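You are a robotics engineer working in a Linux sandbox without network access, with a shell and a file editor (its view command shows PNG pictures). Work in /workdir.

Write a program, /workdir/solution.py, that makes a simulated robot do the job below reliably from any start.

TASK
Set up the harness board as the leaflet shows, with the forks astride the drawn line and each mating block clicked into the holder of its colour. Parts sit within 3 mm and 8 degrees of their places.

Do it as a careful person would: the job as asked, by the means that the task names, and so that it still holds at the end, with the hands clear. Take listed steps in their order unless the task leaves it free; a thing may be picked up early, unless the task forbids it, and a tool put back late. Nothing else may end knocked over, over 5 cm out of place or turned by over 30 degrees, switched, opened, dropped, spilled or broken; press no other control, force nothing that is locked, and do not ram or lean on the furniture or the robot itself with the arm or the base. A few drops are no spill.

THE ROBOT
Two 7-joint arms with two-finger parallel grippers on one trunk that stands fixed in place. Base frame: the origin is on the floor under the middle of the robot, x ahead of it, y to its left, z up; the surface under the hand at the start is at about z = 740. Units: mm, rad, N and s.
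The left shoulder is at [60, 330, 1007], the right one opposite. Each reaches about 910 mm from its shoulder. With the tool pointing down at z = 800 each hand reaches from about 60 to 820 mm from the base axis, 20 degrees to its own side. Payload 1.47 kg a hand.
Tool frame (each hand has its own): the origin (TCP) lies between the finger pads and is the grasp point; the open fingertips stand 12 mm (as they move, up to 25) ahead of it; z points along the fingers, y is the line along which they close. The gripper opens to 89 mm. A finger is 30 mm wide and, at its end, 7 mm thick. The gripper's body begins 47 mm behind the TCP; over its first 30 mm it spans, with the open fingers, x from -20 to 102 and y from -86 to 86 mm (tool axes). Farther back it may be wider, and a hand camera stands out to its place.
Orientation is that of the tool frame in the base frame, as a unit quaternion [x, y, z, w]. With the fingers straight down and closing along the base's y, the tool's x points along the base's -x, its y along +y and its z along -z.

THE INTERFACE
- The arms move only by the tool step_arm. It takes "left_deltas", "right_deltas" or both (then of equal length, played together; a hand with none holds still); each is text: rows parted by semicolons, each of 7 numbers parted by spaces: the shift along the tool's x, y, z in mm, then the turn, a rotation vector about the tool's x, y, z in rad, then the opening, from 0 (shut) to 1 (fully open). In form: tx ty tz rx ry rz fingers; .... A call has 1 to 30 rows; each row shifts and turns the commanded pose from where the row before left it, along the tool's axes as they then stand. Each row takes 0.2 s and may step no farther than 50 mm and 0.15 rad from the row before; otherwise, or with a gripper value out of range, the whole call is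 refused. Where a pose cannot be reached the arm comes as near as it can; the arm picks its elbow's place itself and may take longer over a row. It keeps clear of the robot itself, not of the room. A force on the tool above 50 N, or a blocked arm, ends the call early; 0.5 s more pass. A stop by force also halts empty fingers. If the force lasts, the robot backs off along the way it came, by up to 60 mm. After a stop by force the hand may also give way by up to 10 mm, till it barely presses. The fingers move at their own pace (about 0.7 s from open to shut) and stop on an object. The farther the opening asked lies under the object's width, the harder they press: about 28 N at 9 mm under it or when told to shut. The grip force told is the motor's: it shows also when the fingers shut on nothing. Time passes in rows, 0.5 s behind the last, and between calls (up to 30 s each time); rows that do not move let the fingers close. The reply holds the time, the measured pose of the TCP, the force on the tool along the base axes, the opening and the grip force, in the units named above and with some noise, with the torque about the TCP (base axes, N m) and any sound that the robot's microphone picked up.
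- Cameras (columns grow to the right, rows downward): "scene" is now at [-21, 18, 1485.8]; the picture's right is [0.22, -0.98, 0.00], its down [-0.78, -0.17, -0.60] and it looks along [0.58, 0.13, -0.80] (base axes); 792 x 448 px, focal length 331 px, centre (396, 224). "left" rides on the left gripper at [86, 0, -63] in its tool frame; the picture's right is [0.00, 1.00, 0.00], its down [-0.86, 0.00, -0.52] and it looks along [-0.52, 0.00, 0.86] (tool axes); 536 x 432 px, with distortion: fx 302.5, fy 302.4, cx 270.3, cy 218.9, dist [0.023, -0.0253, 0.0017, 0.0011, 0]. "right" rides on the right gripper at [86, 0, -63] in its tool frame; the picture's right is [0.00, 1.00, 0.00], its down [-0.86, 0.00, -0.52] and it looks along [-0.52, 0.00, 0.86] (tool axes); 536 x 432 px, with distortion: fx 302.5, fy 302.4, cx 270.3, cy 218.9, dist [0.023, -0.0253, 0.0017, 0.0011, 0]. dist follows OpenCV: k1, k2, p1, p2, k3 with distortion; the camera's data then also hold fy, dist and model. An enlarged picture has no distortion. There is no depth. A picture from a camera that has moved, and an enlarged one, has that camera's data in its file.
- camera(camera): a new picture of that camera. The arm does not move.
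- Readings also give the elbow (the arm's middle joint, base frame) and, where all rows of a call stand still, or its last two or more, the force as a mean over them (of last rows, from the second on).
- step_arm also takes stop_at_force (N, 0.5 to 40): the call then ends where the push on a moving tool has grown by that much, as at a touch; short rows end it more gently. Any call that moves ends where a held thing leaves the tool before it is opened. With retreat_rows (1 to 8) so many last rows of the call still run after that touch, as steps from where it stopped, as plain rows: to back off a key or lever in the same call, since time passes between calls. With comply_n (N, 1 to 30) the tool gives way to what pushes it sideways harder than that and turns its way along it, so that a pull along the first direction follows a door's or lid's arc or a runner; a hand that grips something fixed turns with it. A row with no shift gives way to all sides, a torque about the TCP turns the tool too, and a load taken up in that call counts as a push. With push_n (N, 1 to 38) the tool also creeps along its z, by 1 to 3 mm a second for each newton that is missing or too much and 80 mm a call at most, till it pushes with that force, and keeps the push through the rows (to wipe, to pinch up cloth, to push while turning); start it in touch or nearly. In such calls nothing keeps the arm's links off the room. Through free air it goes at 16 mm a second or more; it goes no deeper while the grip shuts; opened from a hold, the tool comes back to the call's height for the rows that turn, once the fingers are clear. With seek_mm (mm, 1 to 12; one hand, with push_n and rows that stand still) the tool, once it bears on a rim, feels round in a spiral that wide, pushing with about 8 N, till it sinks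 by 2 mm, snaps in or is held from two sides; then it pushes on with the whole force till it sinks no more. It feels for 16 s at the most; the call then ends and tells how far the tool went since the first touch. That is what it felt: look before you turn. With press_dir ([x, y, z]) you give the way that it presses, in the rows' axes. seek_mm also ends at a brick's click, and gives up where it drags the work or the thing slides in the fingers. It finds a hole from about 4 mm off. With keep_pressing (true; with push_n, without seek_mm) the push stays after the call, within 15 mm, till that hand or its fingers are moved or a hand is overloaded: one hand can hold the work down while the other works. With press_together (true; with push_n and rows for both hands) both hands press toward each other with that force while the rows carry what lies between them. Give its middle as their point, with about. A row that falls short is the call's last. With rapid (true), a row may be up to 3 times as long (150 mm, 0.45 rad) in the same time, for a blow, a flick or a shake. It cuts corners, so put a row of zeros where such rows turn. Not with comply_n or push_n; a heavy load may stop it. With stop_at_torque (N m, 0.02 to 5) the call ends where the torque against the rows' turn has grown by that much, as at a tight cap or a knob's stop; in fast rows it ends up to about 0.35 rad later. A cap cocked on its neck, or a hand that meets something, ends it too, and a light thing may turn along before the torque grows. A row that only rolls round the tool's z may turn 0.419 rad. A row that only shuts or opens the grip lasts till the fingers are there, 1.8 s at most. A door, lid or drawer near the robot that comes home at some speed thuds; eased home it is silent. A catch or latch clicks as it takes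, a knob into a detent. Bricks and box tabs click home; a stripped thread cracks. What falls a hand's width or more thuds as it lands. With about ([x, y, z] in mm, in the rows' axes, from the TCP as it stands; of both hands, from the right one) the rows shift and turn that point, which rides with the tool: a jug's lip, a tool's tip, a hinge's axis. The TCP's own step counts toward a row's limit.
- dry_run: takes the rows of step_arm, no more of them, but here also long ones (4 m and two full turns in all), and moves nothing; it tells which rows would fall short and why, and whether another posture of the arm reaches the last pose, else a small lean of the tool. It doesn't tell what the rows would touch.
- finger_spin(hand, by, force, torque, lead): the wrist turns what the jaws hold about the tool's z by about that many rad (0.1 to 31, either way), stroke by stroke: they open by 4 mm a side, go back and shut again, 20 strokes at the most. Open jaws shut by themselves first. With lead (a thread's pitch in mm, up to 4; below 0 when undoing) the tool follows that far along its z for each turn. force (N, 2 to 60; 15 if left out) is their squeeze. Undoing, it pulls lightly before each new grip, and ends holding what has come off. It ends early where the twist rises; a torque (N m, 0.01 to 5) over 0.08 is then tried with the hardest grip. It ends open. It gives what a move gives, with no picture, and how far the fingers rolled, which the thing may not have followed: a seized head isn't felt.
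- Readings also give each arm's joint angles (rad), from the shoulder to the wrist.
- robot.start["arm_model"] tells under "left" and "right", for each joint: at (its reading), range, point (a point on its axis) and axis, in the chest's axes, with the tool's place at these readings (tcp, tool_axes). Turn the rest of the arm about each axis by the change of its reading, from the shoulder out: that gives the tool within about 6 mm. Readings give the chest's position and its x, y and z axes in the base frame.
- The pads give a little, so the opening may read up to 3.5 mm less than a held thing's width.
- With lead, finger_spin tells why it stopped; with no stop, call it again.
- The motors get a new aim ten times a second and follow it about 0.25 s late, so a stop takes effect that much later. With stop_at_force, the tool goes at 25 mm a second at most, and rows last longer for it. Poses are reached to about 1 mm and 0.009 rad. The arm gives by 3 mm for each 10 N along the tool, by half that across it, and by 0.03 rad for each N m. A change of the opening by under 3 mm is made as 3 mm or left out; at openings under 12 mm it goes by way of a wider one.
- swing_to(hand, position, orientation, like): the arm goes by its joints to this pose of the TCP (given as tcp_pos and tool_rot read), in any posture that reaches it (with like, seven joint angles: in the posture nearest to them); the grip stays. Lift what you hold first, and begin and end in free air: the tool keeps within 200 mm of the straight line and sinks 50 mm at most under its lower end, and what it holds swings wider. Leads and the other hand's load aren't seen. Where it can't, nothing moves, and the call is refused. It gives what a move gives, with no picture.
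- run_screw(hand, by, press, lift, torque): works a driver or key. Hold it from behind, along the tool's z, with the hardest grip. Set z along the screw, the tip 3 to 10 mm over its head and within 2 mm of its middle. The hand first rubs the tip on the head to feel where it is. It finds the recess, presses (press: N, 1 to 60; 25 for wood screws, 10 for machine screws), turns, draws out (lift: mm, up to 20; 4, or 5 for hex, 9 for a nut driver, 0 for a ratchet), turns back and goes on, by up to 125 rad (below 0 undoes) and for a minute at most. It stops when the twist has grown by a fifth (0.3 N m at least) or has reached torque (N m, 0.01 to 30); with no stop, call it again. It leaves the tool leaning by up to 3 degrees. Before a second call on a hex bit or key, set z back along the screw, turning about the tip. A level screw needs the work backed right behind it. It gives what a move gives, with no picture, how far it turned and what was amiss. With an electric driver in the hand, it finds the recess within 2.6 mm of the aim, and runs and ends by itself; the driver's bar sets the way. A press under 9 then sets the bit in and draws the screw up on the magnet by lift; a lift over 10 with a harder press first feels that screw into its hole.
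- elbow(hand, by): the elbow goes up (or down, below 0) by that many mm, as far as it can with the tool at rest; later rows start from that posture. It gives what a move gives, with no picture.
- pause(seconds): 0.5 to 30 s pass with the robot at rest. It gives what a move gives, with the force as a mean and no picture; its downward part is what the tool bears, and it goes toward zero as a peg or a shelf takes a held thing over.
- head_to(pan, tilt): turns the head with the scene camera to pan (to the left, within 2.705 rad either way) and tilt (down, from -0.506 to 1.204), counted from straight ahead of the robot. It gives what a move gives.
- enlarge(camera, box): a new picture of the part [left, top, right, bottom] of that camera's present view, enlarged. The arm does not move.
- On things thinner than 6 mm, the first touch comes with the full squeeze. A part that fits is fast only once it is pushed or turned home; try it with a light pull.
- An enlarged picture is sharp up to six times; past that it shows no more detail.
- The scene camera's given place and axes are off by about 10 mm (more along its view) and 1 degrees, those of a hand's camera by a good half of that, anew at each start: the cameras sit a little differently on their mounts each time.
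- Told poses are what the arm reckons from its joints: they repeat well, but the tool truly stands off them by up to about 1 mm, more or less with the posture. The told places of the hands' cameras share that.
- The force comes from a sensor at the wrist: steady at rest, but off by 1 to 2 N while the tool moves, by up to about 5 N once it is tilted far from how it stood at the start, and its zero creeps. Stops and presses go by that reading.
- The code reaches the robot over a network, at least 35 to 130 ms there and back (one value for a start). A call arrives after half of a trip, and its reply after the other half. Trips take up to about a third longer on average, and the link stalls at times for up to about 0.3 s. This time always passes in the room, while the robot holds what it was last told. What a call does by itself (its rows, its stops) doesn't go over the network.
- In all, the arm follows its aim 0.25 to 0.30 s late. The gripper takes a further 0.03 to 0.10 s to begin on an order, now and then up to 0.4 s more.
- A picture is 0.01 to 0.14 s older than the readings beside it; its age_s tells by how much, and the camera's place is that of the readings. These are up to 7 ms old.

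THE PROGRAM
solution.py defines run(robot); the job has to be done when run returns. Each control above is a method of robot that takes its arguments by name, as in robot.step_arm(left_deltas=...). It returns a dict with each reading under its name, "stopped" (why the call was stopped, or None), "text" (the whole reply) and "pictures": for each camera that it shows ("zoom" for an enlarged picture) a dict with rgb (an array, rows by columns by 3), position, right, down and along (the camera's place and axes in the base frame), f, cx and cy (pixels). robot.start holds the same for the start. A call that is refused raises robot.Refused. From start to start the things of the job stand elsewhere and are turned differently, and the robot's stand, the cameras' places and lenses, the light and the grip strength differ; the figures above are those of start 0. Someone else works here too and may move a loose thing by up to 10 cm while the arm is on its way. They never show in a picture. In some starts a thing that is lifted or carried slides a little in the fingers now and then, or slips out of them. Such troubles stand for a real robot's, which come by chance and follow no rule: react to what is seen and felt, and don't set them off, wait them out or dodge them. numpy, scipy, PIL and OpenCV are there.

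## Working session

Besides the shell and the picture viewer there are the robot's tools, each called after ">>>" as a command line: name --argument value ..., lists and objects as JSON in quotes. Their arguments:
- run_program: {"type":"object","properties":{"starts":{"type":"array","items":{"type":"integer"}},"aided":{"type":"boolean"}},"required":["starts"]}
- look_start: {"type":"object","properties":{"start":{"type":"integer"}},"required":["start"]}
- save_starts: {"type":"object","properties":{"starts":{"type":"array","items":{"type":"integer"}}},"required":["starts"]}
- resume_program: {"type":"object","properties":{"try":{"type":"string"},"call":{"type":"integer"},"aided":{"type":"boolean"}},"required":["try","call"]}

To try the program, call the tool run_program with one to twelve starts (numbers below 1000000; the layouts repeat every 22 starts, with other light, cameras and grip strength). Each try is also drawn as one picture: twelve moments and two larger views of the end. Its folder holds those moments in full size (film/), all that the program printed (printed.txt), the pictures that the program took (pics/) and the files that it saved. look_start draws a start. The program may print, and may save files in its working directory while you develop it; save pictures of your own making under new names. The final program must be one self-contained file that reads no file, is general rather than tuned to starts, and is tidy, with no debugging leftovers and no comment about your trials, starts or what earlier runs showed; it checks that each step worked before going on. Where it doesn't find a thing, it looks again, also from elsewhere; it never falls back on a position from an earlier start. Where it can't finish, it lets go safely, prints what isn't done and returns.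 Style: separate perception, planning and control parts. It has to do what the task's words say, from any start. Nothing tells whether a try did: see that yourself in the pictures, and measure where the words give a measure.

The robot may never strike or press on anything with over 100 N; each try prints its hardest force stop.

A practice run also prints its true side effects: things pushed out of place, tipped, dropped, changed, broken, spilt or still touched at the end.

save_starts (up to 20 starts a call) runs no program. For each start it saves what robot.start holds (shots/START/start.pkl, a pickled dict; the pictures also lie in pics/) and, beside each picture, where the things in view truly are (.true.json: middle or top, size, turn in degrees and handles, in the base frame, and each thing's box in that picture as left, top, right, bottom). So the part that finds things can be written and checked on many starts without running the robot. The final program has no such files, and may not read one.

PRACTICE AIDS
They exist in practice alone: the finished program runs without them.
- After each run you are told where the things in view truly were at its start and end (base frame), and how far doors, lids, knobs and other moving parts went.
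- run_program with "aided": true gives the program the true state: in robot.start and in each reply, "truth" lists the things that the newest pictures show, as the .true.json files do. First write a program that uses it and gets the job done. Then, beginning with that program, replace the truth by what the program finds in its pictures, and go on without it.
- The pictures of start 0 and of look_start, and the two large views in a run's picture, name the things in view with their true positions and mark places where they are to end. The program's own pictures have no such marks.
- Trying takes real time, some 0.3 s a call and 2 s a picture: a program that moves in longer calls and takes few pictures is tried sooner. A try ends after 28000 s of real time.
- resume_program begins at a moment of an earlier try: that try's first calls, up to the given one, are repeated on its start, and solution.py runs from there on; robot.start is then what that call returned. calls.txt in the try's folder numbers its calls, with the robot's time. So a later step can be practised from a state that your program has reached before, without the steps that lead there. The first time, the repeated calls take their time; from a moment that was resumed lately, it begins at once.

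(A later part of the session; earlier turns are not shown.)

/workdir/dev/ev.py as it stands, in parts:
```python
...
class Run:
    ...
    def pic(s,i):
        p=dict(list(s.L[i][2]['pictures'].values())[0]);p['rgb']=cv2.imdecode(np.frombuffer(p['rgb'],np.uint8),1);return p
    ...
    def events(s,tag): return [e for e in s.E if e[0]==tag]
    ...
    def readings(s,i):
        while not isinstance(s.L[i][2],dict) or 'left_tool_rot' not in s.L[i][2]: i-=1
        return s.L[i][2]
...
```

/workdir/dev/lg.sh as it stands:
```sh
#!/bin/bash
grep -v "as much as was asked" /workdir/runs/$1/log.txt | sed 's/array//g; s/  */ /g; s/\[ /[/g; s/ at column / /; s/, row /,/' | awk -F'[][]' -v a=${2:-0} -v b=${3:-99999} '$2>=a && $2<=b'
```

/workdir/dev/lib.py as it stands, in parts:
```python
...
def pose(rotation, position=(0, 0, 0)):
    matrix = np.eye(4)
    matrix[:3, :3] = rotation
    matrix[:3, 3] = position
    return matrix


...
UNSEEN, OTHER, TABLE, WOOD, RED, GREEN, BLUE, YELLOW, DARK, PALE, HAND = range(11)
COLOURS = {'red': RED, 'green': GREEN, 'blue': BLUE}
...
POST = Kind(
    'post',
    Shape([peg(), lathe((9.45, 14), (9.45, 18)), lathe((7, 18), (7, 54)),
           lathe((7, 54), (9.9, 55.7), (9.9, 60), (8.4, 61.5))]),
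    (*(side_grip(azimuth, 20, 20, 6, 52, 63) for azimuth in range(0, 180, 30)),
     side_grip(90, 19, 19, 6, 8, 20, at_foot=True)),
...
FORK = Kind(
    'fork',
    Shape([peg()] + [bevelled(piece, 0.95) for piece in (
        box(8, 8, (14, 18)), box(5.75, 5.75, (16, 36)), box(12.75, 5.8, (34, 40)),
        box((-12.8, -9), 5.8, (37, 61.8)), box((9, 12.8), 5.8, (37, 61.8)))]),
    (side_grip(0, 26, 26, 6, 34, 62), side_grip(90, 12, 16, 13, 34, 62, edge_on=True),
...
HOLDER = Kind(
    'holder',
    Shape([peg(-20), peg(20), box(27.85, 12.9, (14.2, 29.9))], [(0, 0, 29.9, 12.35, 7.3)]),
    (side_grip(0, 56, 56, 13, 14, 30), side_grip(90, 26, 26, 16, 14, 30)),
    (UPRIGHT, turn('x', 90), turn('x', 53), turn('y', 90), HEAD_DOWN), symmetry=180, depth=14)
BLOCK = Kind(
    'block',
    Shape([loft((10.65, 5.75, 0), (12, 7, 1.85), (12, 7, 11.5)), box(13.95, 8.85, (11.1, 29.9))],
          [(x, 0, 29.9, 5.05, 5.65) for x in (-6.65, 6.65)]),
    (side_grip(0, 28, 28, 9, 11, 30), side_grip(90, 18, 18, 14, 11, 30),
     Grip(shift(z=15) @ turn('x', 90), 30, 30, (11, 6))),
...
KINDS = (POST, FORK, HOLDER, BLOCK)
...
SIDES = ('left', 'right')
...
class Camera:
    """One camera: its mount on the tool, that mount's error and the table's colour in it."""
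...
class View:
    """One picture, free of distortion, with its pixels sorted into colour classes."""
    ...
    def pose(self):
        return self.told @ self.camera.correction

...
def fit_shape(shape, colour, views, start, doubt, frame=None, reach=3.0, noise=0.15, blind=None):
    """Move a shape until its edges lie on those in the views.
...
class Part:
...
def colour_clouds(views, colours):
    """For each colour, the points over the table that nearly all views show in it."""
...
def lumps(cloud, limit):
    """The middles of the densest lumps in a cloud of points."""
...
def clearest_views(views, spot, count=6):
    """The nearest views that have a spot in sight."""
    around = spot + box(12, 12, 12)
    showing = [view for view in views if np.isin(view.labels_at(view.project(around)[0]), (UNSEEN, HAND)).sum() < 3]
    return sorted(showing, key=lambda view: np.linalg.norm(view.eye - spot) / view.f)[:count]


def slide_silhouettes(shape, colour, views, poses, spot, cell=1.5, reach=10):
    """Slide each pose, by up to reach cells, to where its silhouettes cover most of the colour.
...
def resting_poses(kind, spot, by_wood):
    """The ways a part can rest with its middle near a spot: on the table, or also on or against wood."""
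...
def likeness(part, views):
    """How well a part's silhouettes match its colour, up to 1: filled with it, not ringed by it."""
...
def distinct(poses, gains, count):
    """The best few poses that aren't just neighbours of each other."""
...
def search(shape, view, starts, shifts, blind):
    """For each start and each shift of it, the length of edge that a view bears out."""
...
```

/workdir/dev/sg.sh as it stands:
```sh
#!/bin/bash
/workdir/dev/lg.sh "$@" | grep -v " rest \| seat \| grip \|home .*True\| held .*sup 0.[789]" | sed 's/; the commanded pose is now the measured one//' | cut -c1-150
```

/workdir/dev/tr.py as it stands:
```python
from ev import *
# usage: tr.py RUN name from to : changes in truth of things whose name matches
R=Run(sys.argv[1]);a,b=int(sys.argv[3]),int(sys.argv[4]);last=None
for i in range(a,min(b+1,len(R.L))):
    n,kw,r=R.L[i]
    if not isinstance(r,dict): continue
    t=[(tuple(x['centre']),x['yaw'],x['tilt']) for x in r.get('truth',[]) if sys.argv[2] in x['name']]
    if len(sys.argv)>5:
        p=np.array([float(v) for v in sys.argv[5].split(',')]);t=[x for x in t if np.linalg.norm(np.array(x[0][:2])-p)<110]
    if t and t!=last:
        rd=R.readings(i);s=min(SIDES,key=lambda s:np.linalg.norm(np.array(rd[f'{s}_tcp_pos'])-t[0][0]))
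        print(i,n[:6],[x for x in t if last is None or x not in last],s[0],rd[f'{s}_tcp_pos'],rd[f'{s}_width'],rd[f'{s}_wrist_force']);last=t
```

```bash
cd /workdir; export OMP_NUM_THREADS=1 OPENBLAS_NUM_THREADS=1; dev/lg.sh 023_start56 371 422; python dev/tr.py 023_start56 "red holder" 0 560 | head -30; python dev/ev.py 3 0.8 023_start56 382p 383 388 411 416 421
```

```text
[371] home holder (([557.2, -21.1, 760.8]), ([0.8, 0.3, -0.5, 0.8, -0. , 0.2])) sup 1.00 True
[371] PLAN holder [665.3 -188.7 775. ] red holder 0,2.5 left w 56 tilt 64>-26 [427.5 12.9 752.9] cost 9.4
[381] rest holder (([665.5, -186.8, 774.8]), ([1.9, 0.5, 0.2, 0.1, -0.1, -0.2])) sup 0.60 
[386] grip 56.0
[388] held holder (([665.2, -185.3, 847. ]), ([0.3, -0.2, -0.3, -0.6, -0.1, 0.3])) sup 0.53 
[393] held holder (([419.3, -0.7, 844.5]), ([-0.2, 0.3, 0.7, 0.6, 0.1, -0.1])) sup 0.50 
[396] feel 3 left 4.9
[398] PLAN holder [420. 0. 752.9] red holder 0,2.5 left w 56 tilt 64>-26 final cost 3.6
[404] rest holder (([420.7, 0.4, 753. ]), ([-0.4, 0. , -0.7, 0.3, -0.1, 0.1])) sup 0.56 
[409] grip 56.0
[411] held holder (([420.9, 0.7, 843.5]), ([-0.1, 1. , -0.1, -0. , 0.3, 0. ])) sup 0.53 
[416] held holder (([618.2, 160.5, 785.6]), ([-0.4, -0.8, 0.4, -0.1, -0. , 0.1])) sup 0.55 
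[416] seat red holder 0,2.5 [-0.5 -0.1 -0.7 0.1 0.1 0.2]
[418] PUSH holder w 56 tilt -26 short 1.2 False
[421] home holder (([616.9, 159.1, 760.5]), ([0.2, 0.6, 0.2, -0. , 0. , -0.5])) sup 0.66 True
[421] PLAN block [662.1 -297.5 748.8] blue block 6,0.5 right w 28 tilt -26>64 [420. -450. 740.] cost 6.3
0 start [((665.0, -188.0, 761.0), -83.0, 0)] r [433.7, -163.0, 1017.1] 88.8 [0.0, 0.0, 0.0]
386 step_a [((665.0, -187.0, 761.0), -83.0, 0)] l [649.0, -188.7, 787.1] 56.0 [-0.2, -0.1, 0.4]
387 step_a [((665.0, -186.0, 833.0), -83.0, 0)] l [648.7, -187.8, 859.0] 56.0 [0.0, 0.2, 0.1]
389 swing_ [((601.0, -51.0, 852.0), -56.0, 32)] l [600.3, -49.5, 883.0] 56.0 [-0.1, 0.0, 0.6]
390 swing_ [((482.0, -6.0, 852.0), -44.0, 66)] l [494.0, 7.1, 877.0] 56.0 [-0.5, 0.2, 0.3]
391 swing_ [((413.0, -13.0, 845.0), -30.0, 90)] l [425.8, 10.3, 861.3] 56.0 [0.0, 0.2, 0.2]
394 step_a [((413.0, -12.0, 846.0), -30.0, 89)] l [426.3, 10.2, 862.1] 56.0 [-0.1, 0.1, 0.6]
395 step_a [((414.0, -12.0, 760.0), -30.0, 90)] l [426.6, 10.5, 776.3] 56.0 [0.0, 0.1, 0.4]
396 step_a [((414.0, -12.0, 753.0), -30.0, 90)] l [426.8, 10.8, 769.7] 56.0 [0.0, 0.3, 0.9]
397 step_a [((413.0, -12.0, 753.0), -30.0, 90)] l [426.8, 10.8, 769.6] 63.2 [0.0, -0.1, 0.3]
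409 step_a [((414.0, -12.0, 753.0), -30.0, 90)] l [407.3, -24.6, 767.9] 56.0 [0.1, -0.6, 0.8]
410 step_a [((414.0, -12.0, 845.0), -30.0, 90)] l [406.5, -24.3, 859.5] 56.0 [0.1, -0.1, 0.4]
412 swing_ [((456.0, 56.0, 790.0), -18.0, 136)] l [463.9, 56.4, 809.3] 56.0 [0.0, -0.1, 0.3]
413 swing_ [((617.0, 160.0, 862.0), 0.0, 180)] l [617.1, 175.5, 875.7] 56.0 [0.4, 0.0, 0.1]
414 camera [((617.0, 161.0, 862.0), 0.0, 180)] l [617.1, 175.5, 875.7] 56.0 [0.4, 0.0, 0.1]
415 step_a [((618.0, 160.0, 800.0), 0.0, 180)] l [617.9, 175.6, 814.1] 56.0 [0.2, 0.1, 0.3]
417 step_a [((617.0, 160.0, 793.0), 0.0, 180)] l [616.7, 174.9, 807.3] 56.0 [0.1, 0.1, 0.4]
418 step_a [((617.0, 159.0, 775.0), -1.0, 180)] l [617.0, 174.7, 789.2] 56.0 [0.3, 0.1, 0.9]
532 step_a [((618.0, 159.0, 775.0), -1.0, 180)] l [617.9, 179.6, 819.9] 28.0 [-0.1, -0.4, 0.8]
540 step_a [((619.0, 159.0, 775.0), -1.0, 180)] l [616.6, 180.9, 819.9] 28.0 [0.0, -0.1, 0.8]
544 step_a [((620.0, 158.0, 775.0), 0.0, 180)] l [619.5, 179.4, 819.8] 28.0 [0.0, -0.4, 1.1]
552 step_a [((621.0, 158.0, 775.0), 0.0, 180)] l [621.5, 182.7, 819.7] 28.0 [0.2, -0.4, 0.8]
560 step_a [((622.0, 158.0, 775.0), 0.0, 180)] l [622.2, 183.7, 820.2] 28.0 [0.0, -0.2, 0.9]Traceback (most recent call last):
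  File "/workdir/dev/ev.py", line 40, in <module>
    else: ims.append(show(R,int(a.rstrip('p')),a.endswith('p')))
                     ~~~~^^^^^^^^^^^^^^^^^^^^^^^^^^^^^^^^^^^^^^
  File "/workdir/dev/ev.py", line 25, in show
    if not ev: im=bgr(R.wide(i))
                      ~~~~~~^^^
  File "/workdir/dev/ev.py", line 18, in wide
    name=s.L[i][1]['camera'];vw=[e[1] for e in s.E if e[0]!='bench' and e[1][1]==name]
         ~~~~~~~~~^^^^^^^^^^
KeyError: 'camera'
```

View /workdir/dev/a.png

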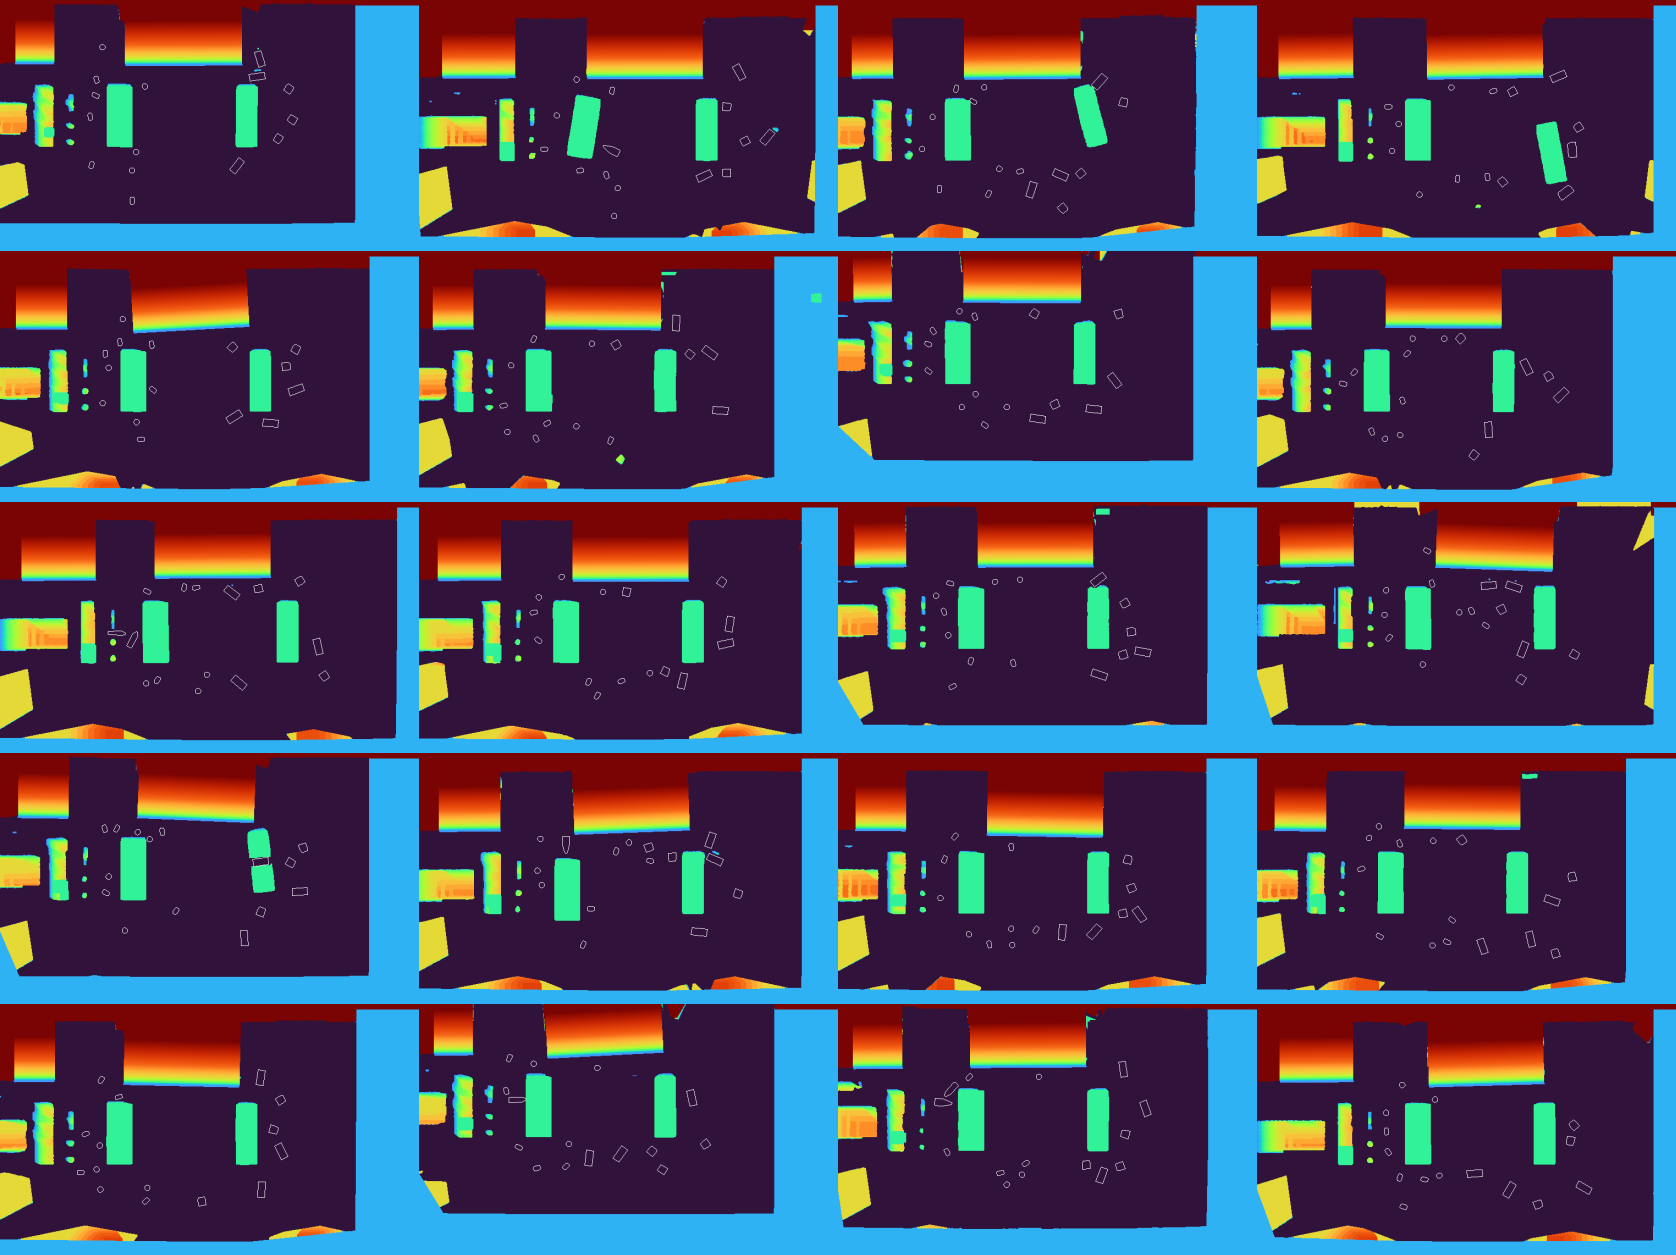

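```bash
cd /workdir; export OMP_NUM_THREADS=1 OPENBLAS_NUM_THREADS=1; python dev/ev.py 3 0.8 023_start56 381 388 404 411 416 421; cat runs/02[03]_start*/log.txt | grep " sup " | awk '{k=$2" "$3; for(i=1;i<=NF;i++) if($i=="sup") v=$(i+1); n[k]++; b=(v<0.45)?0:(v<0.6)?1:(v<0.7)?2:(v<0.8)?3:(v<0.9)?4:5; h[k,b]++} END{for(k in n){printf "%s:",k; for(b=0;b<6;b++) printf " %d",h[k,b]; print ""}}' | sort
```

```text
held block: 0 0 0 0 50 232
held fork: 2 2 1 0 17 126
held holder: 0 4 0 0 5 81
held post: 0 0 0 13 56 50
home fork: 0 0 0 3 18 39
home holder: 0 0 1 0 0 35
home post: 0 0 0 6 40 4
rest block: 0 0 0 1 9 110
rest fork: 0 0 0 0 6 65
rest holder: 0 1 1 0 0 44
rest post: 0 0 0 3 35 18
```

View /workdir/dev/a.png

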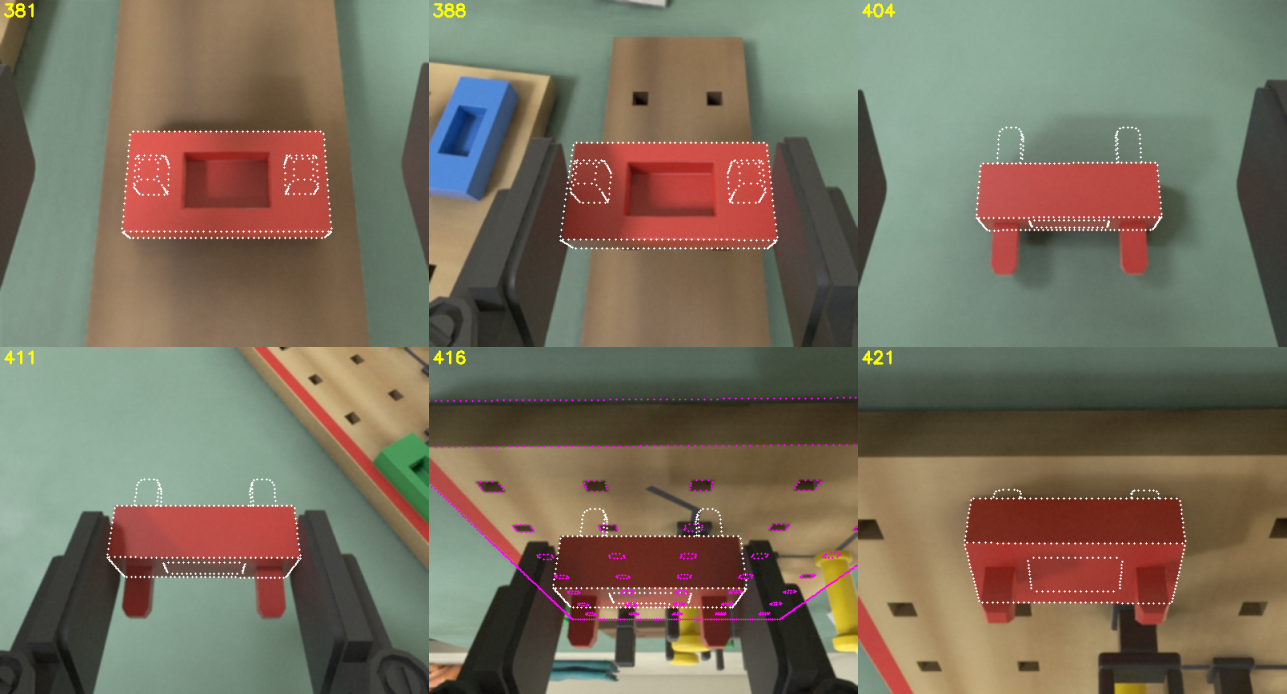

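```bash
cd /workdir/dev; export OMP_NUM_THREADS=1 OPENBLAS_NUM_THREADS=1; cat >> ev.py <<'E'
E
cat > rs.py <<'E'
from ev import *
import lib
def survey_views(R,k):
    """views of the k-th successful survey"""
    e=R.events('bench')[k];end=e[1];i=end-1
    while R.L[i][0]!='head_to': i-=1
    cams={}
    for s in SIDES:
        r=R.L[0][2];c=Camera(s);p=dict(r['pictures'][s]);p['rgb']=cv2.imdecode(np.frombuffer(p['rgb'],np.uint8),1)
        View(c,p,pose(Rotation.from_quat(r[f'{s}_tool_rot']).as_matrix(),r[f'{s}_tcp_pos']),88.7);c.correction=e[6][s];cams[s]=c
    V=[]
    for j in range(i,end):
        if R.L[j][0]=='camera' and R.L[j][1]['camera']!='scene':
            s=R.L[j][1]['camera'];r=R.readings(j)
            V.append(View(cams[s],R.pic(j),pose(Rotation.from_quat(r[f'{s}_tool_rot']).as_matrix(),r[f'{s}_tcp_pos']),r[f'{s}_width']))
    return e,V
def true_parts(R,end):
    out={}
    for j in range(end-1,-1,-1):
        if R.L[j][0]=='head_to' : break
        for t in R.L[j][2].get('truth',[]) if isinstance(R.L[j][2],dict) else []:
            nm=t['name']
            if 'board' in nm or 'rack' in nm: continue
            kind=POST if 'post' in nm else FORK if 'fork' in nm else HOLDER if 'holder' in nm else BLOCK if 'block' in nm else None
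            if kind is None: continue
            col=YELLOW if kind is POST else DARK if kind is FORK else COLOURS[nm.split()[0]]
            if not any(k[0] is kind and k[1]==col and np.linalg.norm(np.array(k[2])-t['centre'])<8 for k in out): out[kind,col,tuple(t['centre'])]=(t['yaw'],t['tilt'])
    return out
def explain(kind,colour,views,spot,by_wood=True):
    views=clearest_views(views,spot)
    poses=resting_poses(kind,spot,by_wood);poses,gains=slide_silhouettes(kind.shape,colour,views,poses,spot)
    for start in distinct(poses,gains,3):
        g=gains[np.abs(poses-start).sum((1,2)).argmin()]
        for doubt in [(4,4,.1,.1,.1,10)]+[(4,4,5,10,10,10)]*by_wood:
            fit=fit_shape(kind.shape,colour,views,start,doubt,reach=4,noise=0.4);p=Part(kind,colour,fit.pose);start=fit.pose
            f2=fit_shape(kind.shape,None,views,start,(.3,.3,.3,.5,.5,.5),reach=1,noise=0.4)
            print('gain %.0f'%g,p.middle,p.pose[:3,2],'like %.2f sup %.2f all-edge %.2f'%(likeness(p,views),fit.support,f2.support))
if __name__=='__main__':
    R=Run(sys.argv[1]);k=int(sys.argv[2]);e,V=survey_views(R,k)
    if len(sys.argv)>3:
        kind=[k for k in KINDS if k.name==sys.argv[3]][0];col={**COLOURS,'dark':DARK,'yellow':YELLOW}[sys.argv[4]];at=np.array([float(x) for x in sys.argv[5].split(',')])
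        cloud=colour_clouds(V,{col})[col];spot=min(lumps(cloud,40),key=lambda s:np.linalg.norm(s[:2]-at));print(spot)
        explain(kind,col,V,spot)
    else:
        T=true_parts(R,e[1]);P=[Part(KINDS[k],c,W,s) for k,c,W,s in e[3]]
        for (kind,col,c),(yaw,tilt) in T.items():
            m=min([p for p in P if p.kind is kind and p.colour==col],key=lambda p:np.linalg.norm(p.middle-c),default=None)
            d=99 if m is None else np.linalg.norm(m.middle-c);t=None if m is None else np.degrees(np.arccos(np.clip(m.pose[2,2],-1,1)))
            if d>3.5 or abs(t-tilt)>12: print(kind.name,col,c,yaw,tilt,'<-',m and m.middle,t)
E
python rs.py 023_start56 0 holder red 665,-188;python rs.py 023_start56 1 holder red 665,-188; for k in 0 1; do python rs.py 023_start56 $k; done
```

```text
[ 665.35 -187.21  767.63]
gain 1211 [ 665.43 -189.04  760.93] [-0.  0.  1.] like 0.97 sup 0.88 all-edge 0.90
gain 1211 [ 665.69 -188.93  760.66] [-0.02 -0.    1.  ] like 0.97 sup 0.91 all-edge 0.92
gain 1204 [ 665.42 -189.03  774.97] [ 0.  0. -1.] like 0.97 sup 0.92 all-edge 0.65
gain 1204 [ 665.36 -189.01  774.98] [ 0.02  0.   -1.  ] like 0.97 sup 0.92 all-edge 0.65
gain 1162 [ 664.43 -187.35  754.98] [ 0. -0.  1.] like 0.79 sup 0.67 all-edge 0.69
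gain 1162 [ 665.66 -188.97  760.7 ] [-0.02 -0.    1.  ] like 0.97 sup 0.90 all-edge 0.91
[ 665.54 -189.68  769.04]
gain 1225 [ 665.22 -188.75  760.97] [-0. -0.  1.] like 0.97 sup 0.86 all-edge 0.87
gain 1225 [ 665.25 -188.52  761.27] [-0.   -0.04  1.  ] like 0.97 sup 0.87 all-edge 0.87
gain 1216 [ 665.25 -188.67  774.97] [ 0.  0. -1.] like 0.97 sup 0.89 all-edge 0.61
gain 1216 [ 665.19 -188.79  775.22] [ 0.01  0.01 -1.  ] like 0.97 sup 0.88 all-edge 0.60
gain 1168 [ 664.64 -186.86  754.98] [ 0. -0.  1.] like 0.76 sup 0.54 all-edge 0.52
gain 1168 [ 665.25 -188.5   761.21] [-0.   -0.04  1.  ] like 0.97 sup 0.87 all-edge 0.87
holder 4 (665.0, -188.0, 761.0) -83.0 0 <- [ 665.42 -189.03  774.97] 179.98786011642503
holder 4 (665.0, -188.0, 761.0) -83.0 0 <- [ 665.25 -188.67  774.97] 179.98528374132246
```

```bash
cd /workdir; grep -H " sup 0.[0-7]" runs/02[03]_start*/log.txt | grep -v "post\|holder" | sed 's/array//g; s/  */ /g; s/runs.//; s/.log.txt//' | cut -c1-150; grep -H " sup 0.7" runs/02[03]_start*/log.txt | grep post | grep -o "sup 0.7." | sort | uniq -c | tr '\n' ' '; dev/sg.sh 023_start45 | grep -v "PUSH.*short -\?[0-2]\.\|feel 3" | head -50
```

```text
020_start5:[383] home fork (([538.1, 78. , 777.4]), ([-0.1, -0.4, 0.7, -0.2, -0. , 0.5])) sup 0.78 True
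023_start45:[222] home fork (([ 524.4, -101.2, 776.7]), ([-0. , -0.8, 0.4, -0.3, 0. , -0.4])) sup 0.79 True
023_start45:[240] held fork (([484.9, -60.4, 797.9]), ([-0.5, 3.8, -1.3, 11.6, -0.4, -0.3])) sup 0.46 
023_start45:[244] held fork None sup 0.40 
023_start45:[326] held fork (([484.3, -66. , 800.3]), ([-0.7, -5.1, -0.1, -1.3, -0. , 0.1])) sup 0.47 
023_start45:[330] held fork None sup 0.44 
023_start53:[339] rest block (([ 445. , -134.1, 749.8]), ([ 0.3, 0.9, 0.1, -0.1, 0.4, 0.1])) sup 0.77 
023_start56:[279] held fork (([638.5, 39.7, 799.2]), ([-0.1, -0.1, -1.2, -0.9, 0.1, 0.2])) sup 0.69 
023_start56:[284] home fork (([637.1, 40.3, 776.1]), ([ 0.3, 0.9, -0.2, 0.3, 0. , -0.8])) sup 0.71 True
      2 sup 0.73       2 sup 0.74       2 sup 0.75       1 sup 0.76       1 sup 0.77       4 sup 0.78      10 sup 0.79 [60] SURVEY [524.9 -101.5 760. 0. 0. 1.3] 15 parts, 15 loose
[60] PLAN post [640.5 260.1 770.7] post 4,2 left w 20 tilt 0>0 final cost 1.2
[81] PLAN post [275.5 50.8 770.8] post 2,0 right w 20 tilt 0>0 final cost 1.3
[106] PLAN post [376. 36.7 770.8] post 2,2 right w 20 tilt 0>0 final cost 1.4
[126] PLAN post [771.4 187.8 770.7] post 0,0 left w 20 tilt -13>-13 final cost 1.9
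[151] PLAN fork [517.4 306.5 770.9] fork 5,1 left w 26 tilt 0>0 final cost 0.9
[172] PLAN fork [423.7 78.5 770.9] fork 4,3 right w 26 tilt 0>-0 final cost 0.9
[198] PLAN fork [439.9 176.1 770.9] fork 3,2 left w 26 tilt 0>0 final cost 0.9
[222] PLAN fork [730.9 58.6 770.9] fork 2,1 left w 26 tilt -26>-26 final cost 3.4
[240] held fork (([484.9, -60.4, 797.9]), ([-0.5, 3.8, -1.3, 11.6, -0.4, -0.3])) sup 0.46 
[242] PUSH fork w 26 tilt -37 short 12.9 False
[244] held fork None sup 0.40 
[244] SETBACK a fork has slipped
[308] SURVEY [524.9 -101.6 760. 0. 0. 1.3] 15 parts, 8 loose
[308] PLAN fork [415.9 212.5 747.3] fork 2,1 left w 26 tilt 54>-39 final cost 8.3
[326] held fork (([484.3, -66. , 800.3]), ([-0.7, -5.1, -0.1, -1.3, -0. , 0.1])) sup 0.47 
[328] PUSH fork w 26 tilt -38 short 14.8 False
[330] held fork None sup 0.44 
[330] SETBACK a fork has slipped
[395] SURVEY [525. -101.8 760. 0. 0. 1.3] 15 parts, 8 loose
[395] PLAN fork [390.8 105. 747.4] fork 2,1 left w 26 tilt -28>64 [390. 105. 740.] cost 9.7
[405] SETBACK the fingers missed a fork
[465] SURVEY [524.7 -101.5 760. 0. 0. 1.3] 15 parts, 8 loose
[465] PLAN fork [333.2 74.8 747.4] fork 2,1 left w 26 tilt -28>64 [375. 105. 740.] cost 9.7
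[486] PLAN fork [375. 105. 770.9] fork 2,1 right w 26 tilt -0>-0 final cost 0.9
[510] PLAN fork [515.7 61.4 747.4] fork 1,2 left w 26 tilt -3>-3 [285. 30.9 748.8] cost 8.1
[533] PLAN fork [375. 105. 747.4] fork 1,2 left w 26 tilt 67>-26 final cost 4.2
[553] PUSH fork w 26 tilt -25 short 12.1 False
[557] PUSH fork w 26 tilt -25 short 14.2 False
[561] PUSH fork w 26 tilt -25 short 15.5 False
[565] PUSH fork w 26 tilt -25 short 15.0 False
[569] PUSH fork w 26 tilt -26 short 12.1 False
[576] PLAN holder [420.5 -276.5 754.9] blue holder 6,0.5 right w 56 tilt 0>0 final cost 1.1
[601] PLAN holder [796.6 -402.9 755. ] green holder 4.5,4 right w 56 tilt 26>26 final cost 2.5
[625] PLAN holder [561. -506.4 754.9] red holder 0,2.5 right w 56 tilt 0>-0 final cost 1.0
[642] held holder (([404.3, -124.9, 784.8]), ([0. , 0. , 0.1, -0.7, -0.3, 0.1])) sup 1.00 
[647] PLAN block [545.7 -424.1 748.9] blue block 6,0.5 right w 28 tilt 51>-39 [525. -435. 740.] cost 5.8
[669] PLAN block [375. 105. 748.9] blue block 6,0.5 right w 28 tilt 51>-39 [525. -435. 740.] cost 5.9
[690] PLAN block [525. -435. 755.] blue block 6,0.5 right w 28 tilt -0>-0 final cost 0.9
[711] PLAN block [432.3 -356.6 748.8] green block 4.5,4 right w 28 tilt 64>-26 final cost 4.3
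[734] PLAN block [671.1 -357.4 748.9] red block 0,2.5 right w 28 tilt 51>-39 [420. -435. 740.] cost 7.3
[754] PLAN block [420. -435. 755.] red block 0,2.5 right w 28 tilt -0>-0 final cost 0.9
```

```bash
cd /workdir; export OMP_NUM_THREADS=1 OPENBLAS_NUM_THREADS=1; dev/lg.sh 023_start45 222 245;  dev/lg.sh 023_start45 510 575; python dev/ev.py 4 0.75 023_start45 240p 240 326p 326 551 555 559 571
```

```text
[222] home fork (([524.4, -101.2, 776.7]), ([-0. , -0.8, 0.4, -0.3, 0. , -0.4])) sup 0.79 True
[222] PLAN fork [730.9 58.6 770.9] fork 2,1 left w 26 tilt -26>-26 final cost 3.4
[227] rest fork (([731.2, 60.3, 770.4]), ([0.1, 1.5, -0.5, -0.5, -0. , -0. ])) sup 0.93 
[232] grip 26.0
[234] held fork (([731.6, 60.6, 863. ]), ([0.2, -0. , -0.2, -0.7, -0.1, -0.3])) sup 0.96 
[240] held fork (([484.9, -60.4, 797.9]), ([-0.5, 3.8, -1.3, 11.6, -0.4, -0.3])) sup 0.46 
[240] seat fork 2,1 [1. -0.3 -1.1 0.1 0. -0.1]
[242] PUSH fork w 26 tilt -37 short 12.9 False
[244] held fork None sup 0.40 
[244] SETBACK a fork has slipped
[510] home fork (([483. , -62.7, 776.5]), ([0.8, 0.2, 0.6, -0. , -0.3, -0.6])) sup 0.89 True
[510] PLAN fork [515.7 61.4 747.4] fork 1,2 left w 26 tilt -3>-3 [285. 30.9 748.8] cost 8.1
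[517] rest fork (([515.7, 61.3, 747. ]), ([-0.3, -0.4, 0.1, -0.1, 0.5, -0.1])) sup 0.92 
[522] grip 26.0
[524] held fork (([515.1, 60.2, 840.6]), ([-0.1, 0.5, 1.1, -0.4, 0.8, 0.1])) sup 0.95 
[528] held fork (([374.8, 105.3, 839.3]), ([-0.1, 0.1, 0.4, -0.1, 0.3, -0.3])) sup 0.93 
[531] feel 3 left 6.0
[533] PLAN fork [375. 105. 747.4] fork 1,2 left w 26 tilt 67>-26 final cost 4.2
[538] rest fork (([373.4, 102. , 747.5]), ([0.5, 0. , -3.4, 0. , -1.1, 0.5])) sup 0.93 
[543] grip 26.0
[545] held fork (([373.2, 102.1, 838.8]), ([0.1, -0.5, 0.3, -0.1, -0.1, -0.2])) sup 0.90 
[551] held fork (([444.2, -103.6, 801. ]), ([-0. , 0.2, 0.1, -0.4, 0. , 0. ])) sup 0.94 
[551] seat fork 1,2 [-0.1 0.4 -0.8 -0.2 0.1 -0.3]
[553] PUSH fork w 26 tilt -25 short 12.1 False
[555] held fork (([446.4, -103.6, 798.3]), ([-0.1, -2.3, -1.2, -0.3, 0.1, -0.1])) sup 0.94 
[555] seat fork 1,2 [-0.1 0.9 -0.4 -0.1 0. -0.2]
[557] PUSH fork w 26 tilt -25 short 14.2 False
[559] held fork (([446.7, -101.9, 798.1]), ([-0. , -1.8, -1.2, 0.5, -0.1, -0. ])) sup 0.93 
[559] seat fork 1,2 [0.1 0.7 -0.6 -0.1 0.1 -0.3]
[561] PUSH fork w 26 tilt -25 short 15.5 False
[563] held fork (([443.8, -102.2, 799.7]), ([-0. , -0.3, -0.1, -0.2, -0. , -0. ])) sup 0.94 
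[563] seat fork 1,2 [0. 1. -0.8 -0.1 0. -0.1]
[565] PUSH fork w 26 tilt -25 short 15.0 False
[567] held fork (([442.4, -103.6, 799.4]), ([-0. , 0.9, 0.4, 0.3, -0. , 0. ])) sup 0.92 
[567] seat fork 1,2 [0.1 0.7 -0.9 -0.1 0.1 -0.2]
[569] PUSH fork w 26 tilt -26 short 12.1 False
[571] held fork (([443.4, -103.2, 797.9]), ([-0. , -1.1, -0.6, -0.6, 0.1, 0.1])) sup 0.93 
[571] seat fork 1,2 [-0.3 0.8 -0.7 -0.2 0.1 -0.1]
[573] PUSH fork w 26 tilt -25 short 1.5 False
```

View /workdir/dev/a.png

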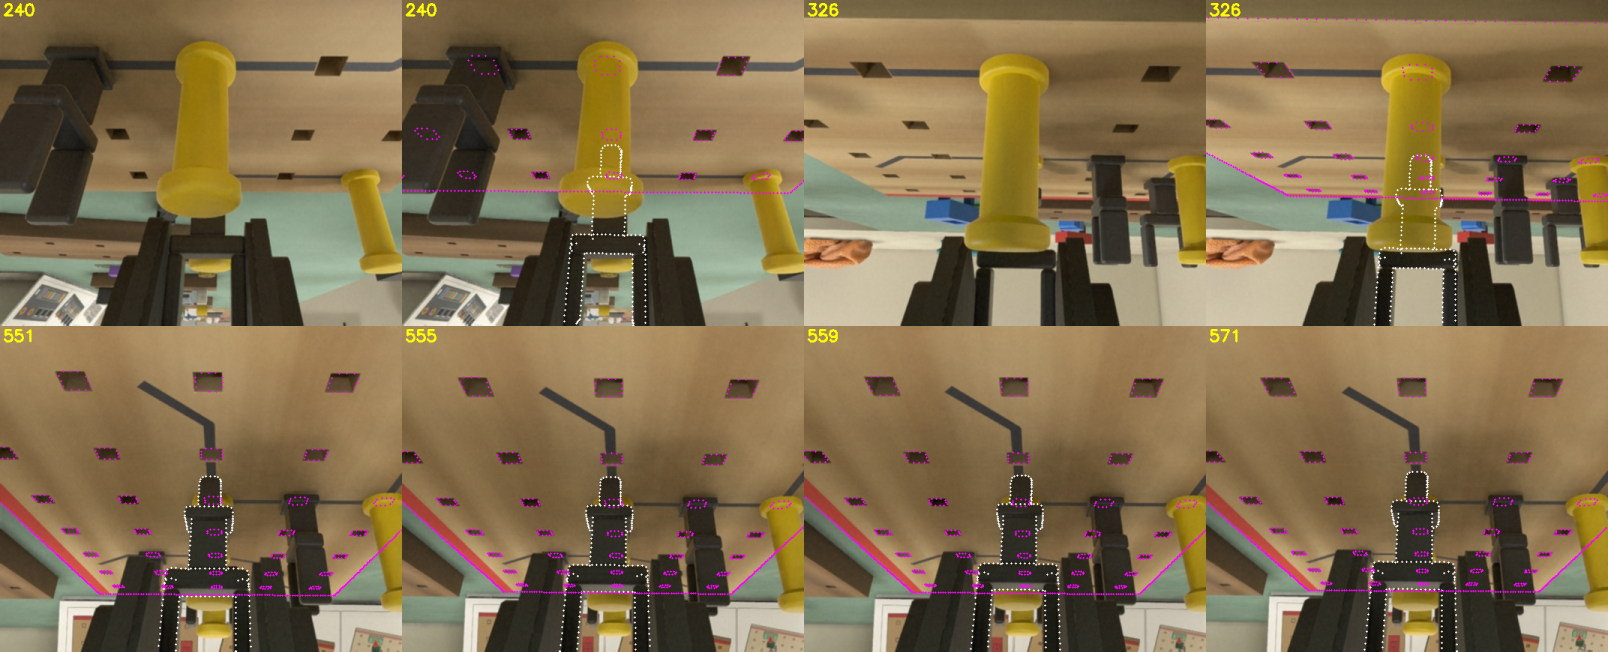

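```bash
cd /workdir; export OMP_NUM_THREADS=1 OPENBLAS_NUM_THREADS=1; python dev/tr.py 023_start45 "fork" 543 576 440,-100 | cut -c1-170; cat > dev/ps.py <<'E'
import sys,re,glob,collections
# push statistics: attempts per insertion, by kind/width/tilt
S=collections.defaultdict(list)
for fn in sorted(sum((glob.glob(f'/workdir/runs/{a}*/log.txt') for a in sys.argv[1:]),[])):
    cur=None
    for l in open(fn):
        if 'PLAN' in l or 'SURVEY' in l: cur=None
        m=re.search(r'\[(\d+)\] +PUSH (\w+) w (\d+) tilt (\S+) short (\S+) (\w+)',l)
        if m:
            if cur is None:
                t=int(m[4]);cur=[fn.split('/')[-2][4:].replace('start','')+'@'+m[1],0];S[m[2],m[3],int(round(t/13))*13].append(cur)
            cur[1]+=1
for k in sorted(S): print(k,len(S[k]),' '.join(f'{a}x{n}' for a,n in S[k] if n>1 and not a.startswith('56@') ))
E
python dev/ps.py 020 023
```

```text
543 step_a [((525.0, -101.0, 777.0), -89.0, 0), ((484.0, -62.0, 777.0), -179.0, 0)] l [391.5, 132.3, 768.1] 26.0 [0.2, -0.3, 0.2]
548 swing_ [((446.0, -102.0, 864.0), 91.0, 0)] l [423.3, -103.3, 897.5] 26.0 [0.7, 0.4, -0.1]
549 camera [((446.0, -103.0, 864.0), 91.0, 0)] l [423.3, -103.3, 897.5] 26.0 [0.7, 0.4, -0.1]
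550 step_a [((445.0, -103.0, 802.0), 91.0, 0)] l [422.4, -104.1, 835.6] 26.0 [0.5, -0.1, 0.2]
552 step_a [((445.0, -103.0, 796.0), 90.0, 0)] l [422.0, -103.2, 829.5] 26.0 [0.5, 0.0, 0.0]
553 step_a [((446.0, -103.0, 788.0), 90.0, 0)] l [422.5, -103.6, 822.0] 26.0 [0.3, 0.1, 0.1]
554 step_a [((448.0, -103.0, 799.0), 91.0, 0)] l [424.8, -104.2, 832.8] 26.0 [0.3, -0.2, 0.0]
556 step_a [((447.0, -102.0, 795.0), 91.0, 1)] l [424.7, -103.5, 828.8] 26.0 [0.3, -0.2, 0.0]
557 step_a [((446.0, -103.0, 789.0), 91.0, 1)] l [423.9, -104.4, 823.3] 26.0 [-1.3, 0.1, 0.8]
558 step_a [((448.0, -102.0, 799.0), 91.0, 1)] l [425.3, -102.5, 832.8] 26.0 [0.3, 0.0, 0.0]
560 step_a [((448.0, -103.0, 796.0), 96.0, 1)] l [424.7, -105.6, 829.5] 26.0 [0.3, -0.1, 0.1]
561 step_a [((447.0, -104.0, 791.0), 96.0, 0)] l [424.6, -106.7, 824.5] 26.0 [0.4, -0.1, 0.7]
562 step_a [((445.0, -102.0, 801.0), 91.0, 0)] l [422.0, -102.8, 834.2] 26.0 [0.4, -0.1, 0.3]
564 step_a [((447.0, -103.0, 796.0), 91.0, 1)] l [424.5, -104.1, 829.6] 26.0 [0.5, -0.2, 0.0]
565 step_a [((448.0, -103.0, 791.0), 91.0, 1)] l [425.3, -104.0, 824.8] 26.0 [0.3, -0.2, 0.5]
566 step_a [((443.0, -103.0, 800.0), 91.0, 1)] l [420.7, -103.9, 834.2] 26.0 [0.4, -0.1, 0.1]
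568 step_a [((444.0, -103.0, 796.0), 86.0, 0)] l [420.8, -101.7, 829.5] 26.0 [0.2, 0.1, -0.3]
569 step_a [((445.0, -103.0, 789.0), 86.0, 0)] l [422.4, -101.7, 822.4] 26.0 [0.6, -0.2, 0.9]
570 step_a [((445.0, -103.0, 799.0), 91.0, 0)] l [422.0, -103.8, 832.3] 26.0 [0.6, -0.1, 0.2]
572 step_a [((445.0, -103.0, 796.0), 91.0, 1)] l [422.2, -103.7, 829.6] 26.0 [0.5, 0.0, 0.1]
573 step_a [((445.0, -103.0, 777.0), 91.0, 1)] l [422.7, -104.1, 810.9] 26.0 [0.2, 0.4, 1.0]
574 step_a [((445.0, -103.0, 777.0), 91.0, 0)] l [422.7, -104.1, 810.9] 32.8 [0.3, 0.0, 0.2]
('block', '18', -13) 2 
('block', '18', 0) 1 
('block', '18', 52) 1 
('block', '28', -26) 26 53@354x6
('block', '28', -13) 2 
('block', '28', 0) 8 
('block', '28', 13) 1 
('fork', '12', -26) 1 
('fork', '12', -13) 2 8@305x5
('fork', '12', 13) 1 
('fork', '26', -39) 3 
('fork', '26', -26) 3 45@553x6
('fork', '26', -13) 6 
('fork', '26', 0) 41 
('fork', '26', 13) 3 
('fork', '26', 26) 1 
('fork', '26', 39) 1 
('holder', '56', -39) 1 
('holder', '56', -26) 5 
('holder', '56', -13) 1 
('holder', '56', 0) 23 5@444x2 49@309x2
('holder', '56', 13) 3 
('holder', '56', 26) 2 
('holder', '56', 52) 1 
('post', '20', -39) 2 
('post', '20', -26) 5 6@202x3
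('post', '20', -13) 17 
('post', '20', 0) 27 5@1179x8
```

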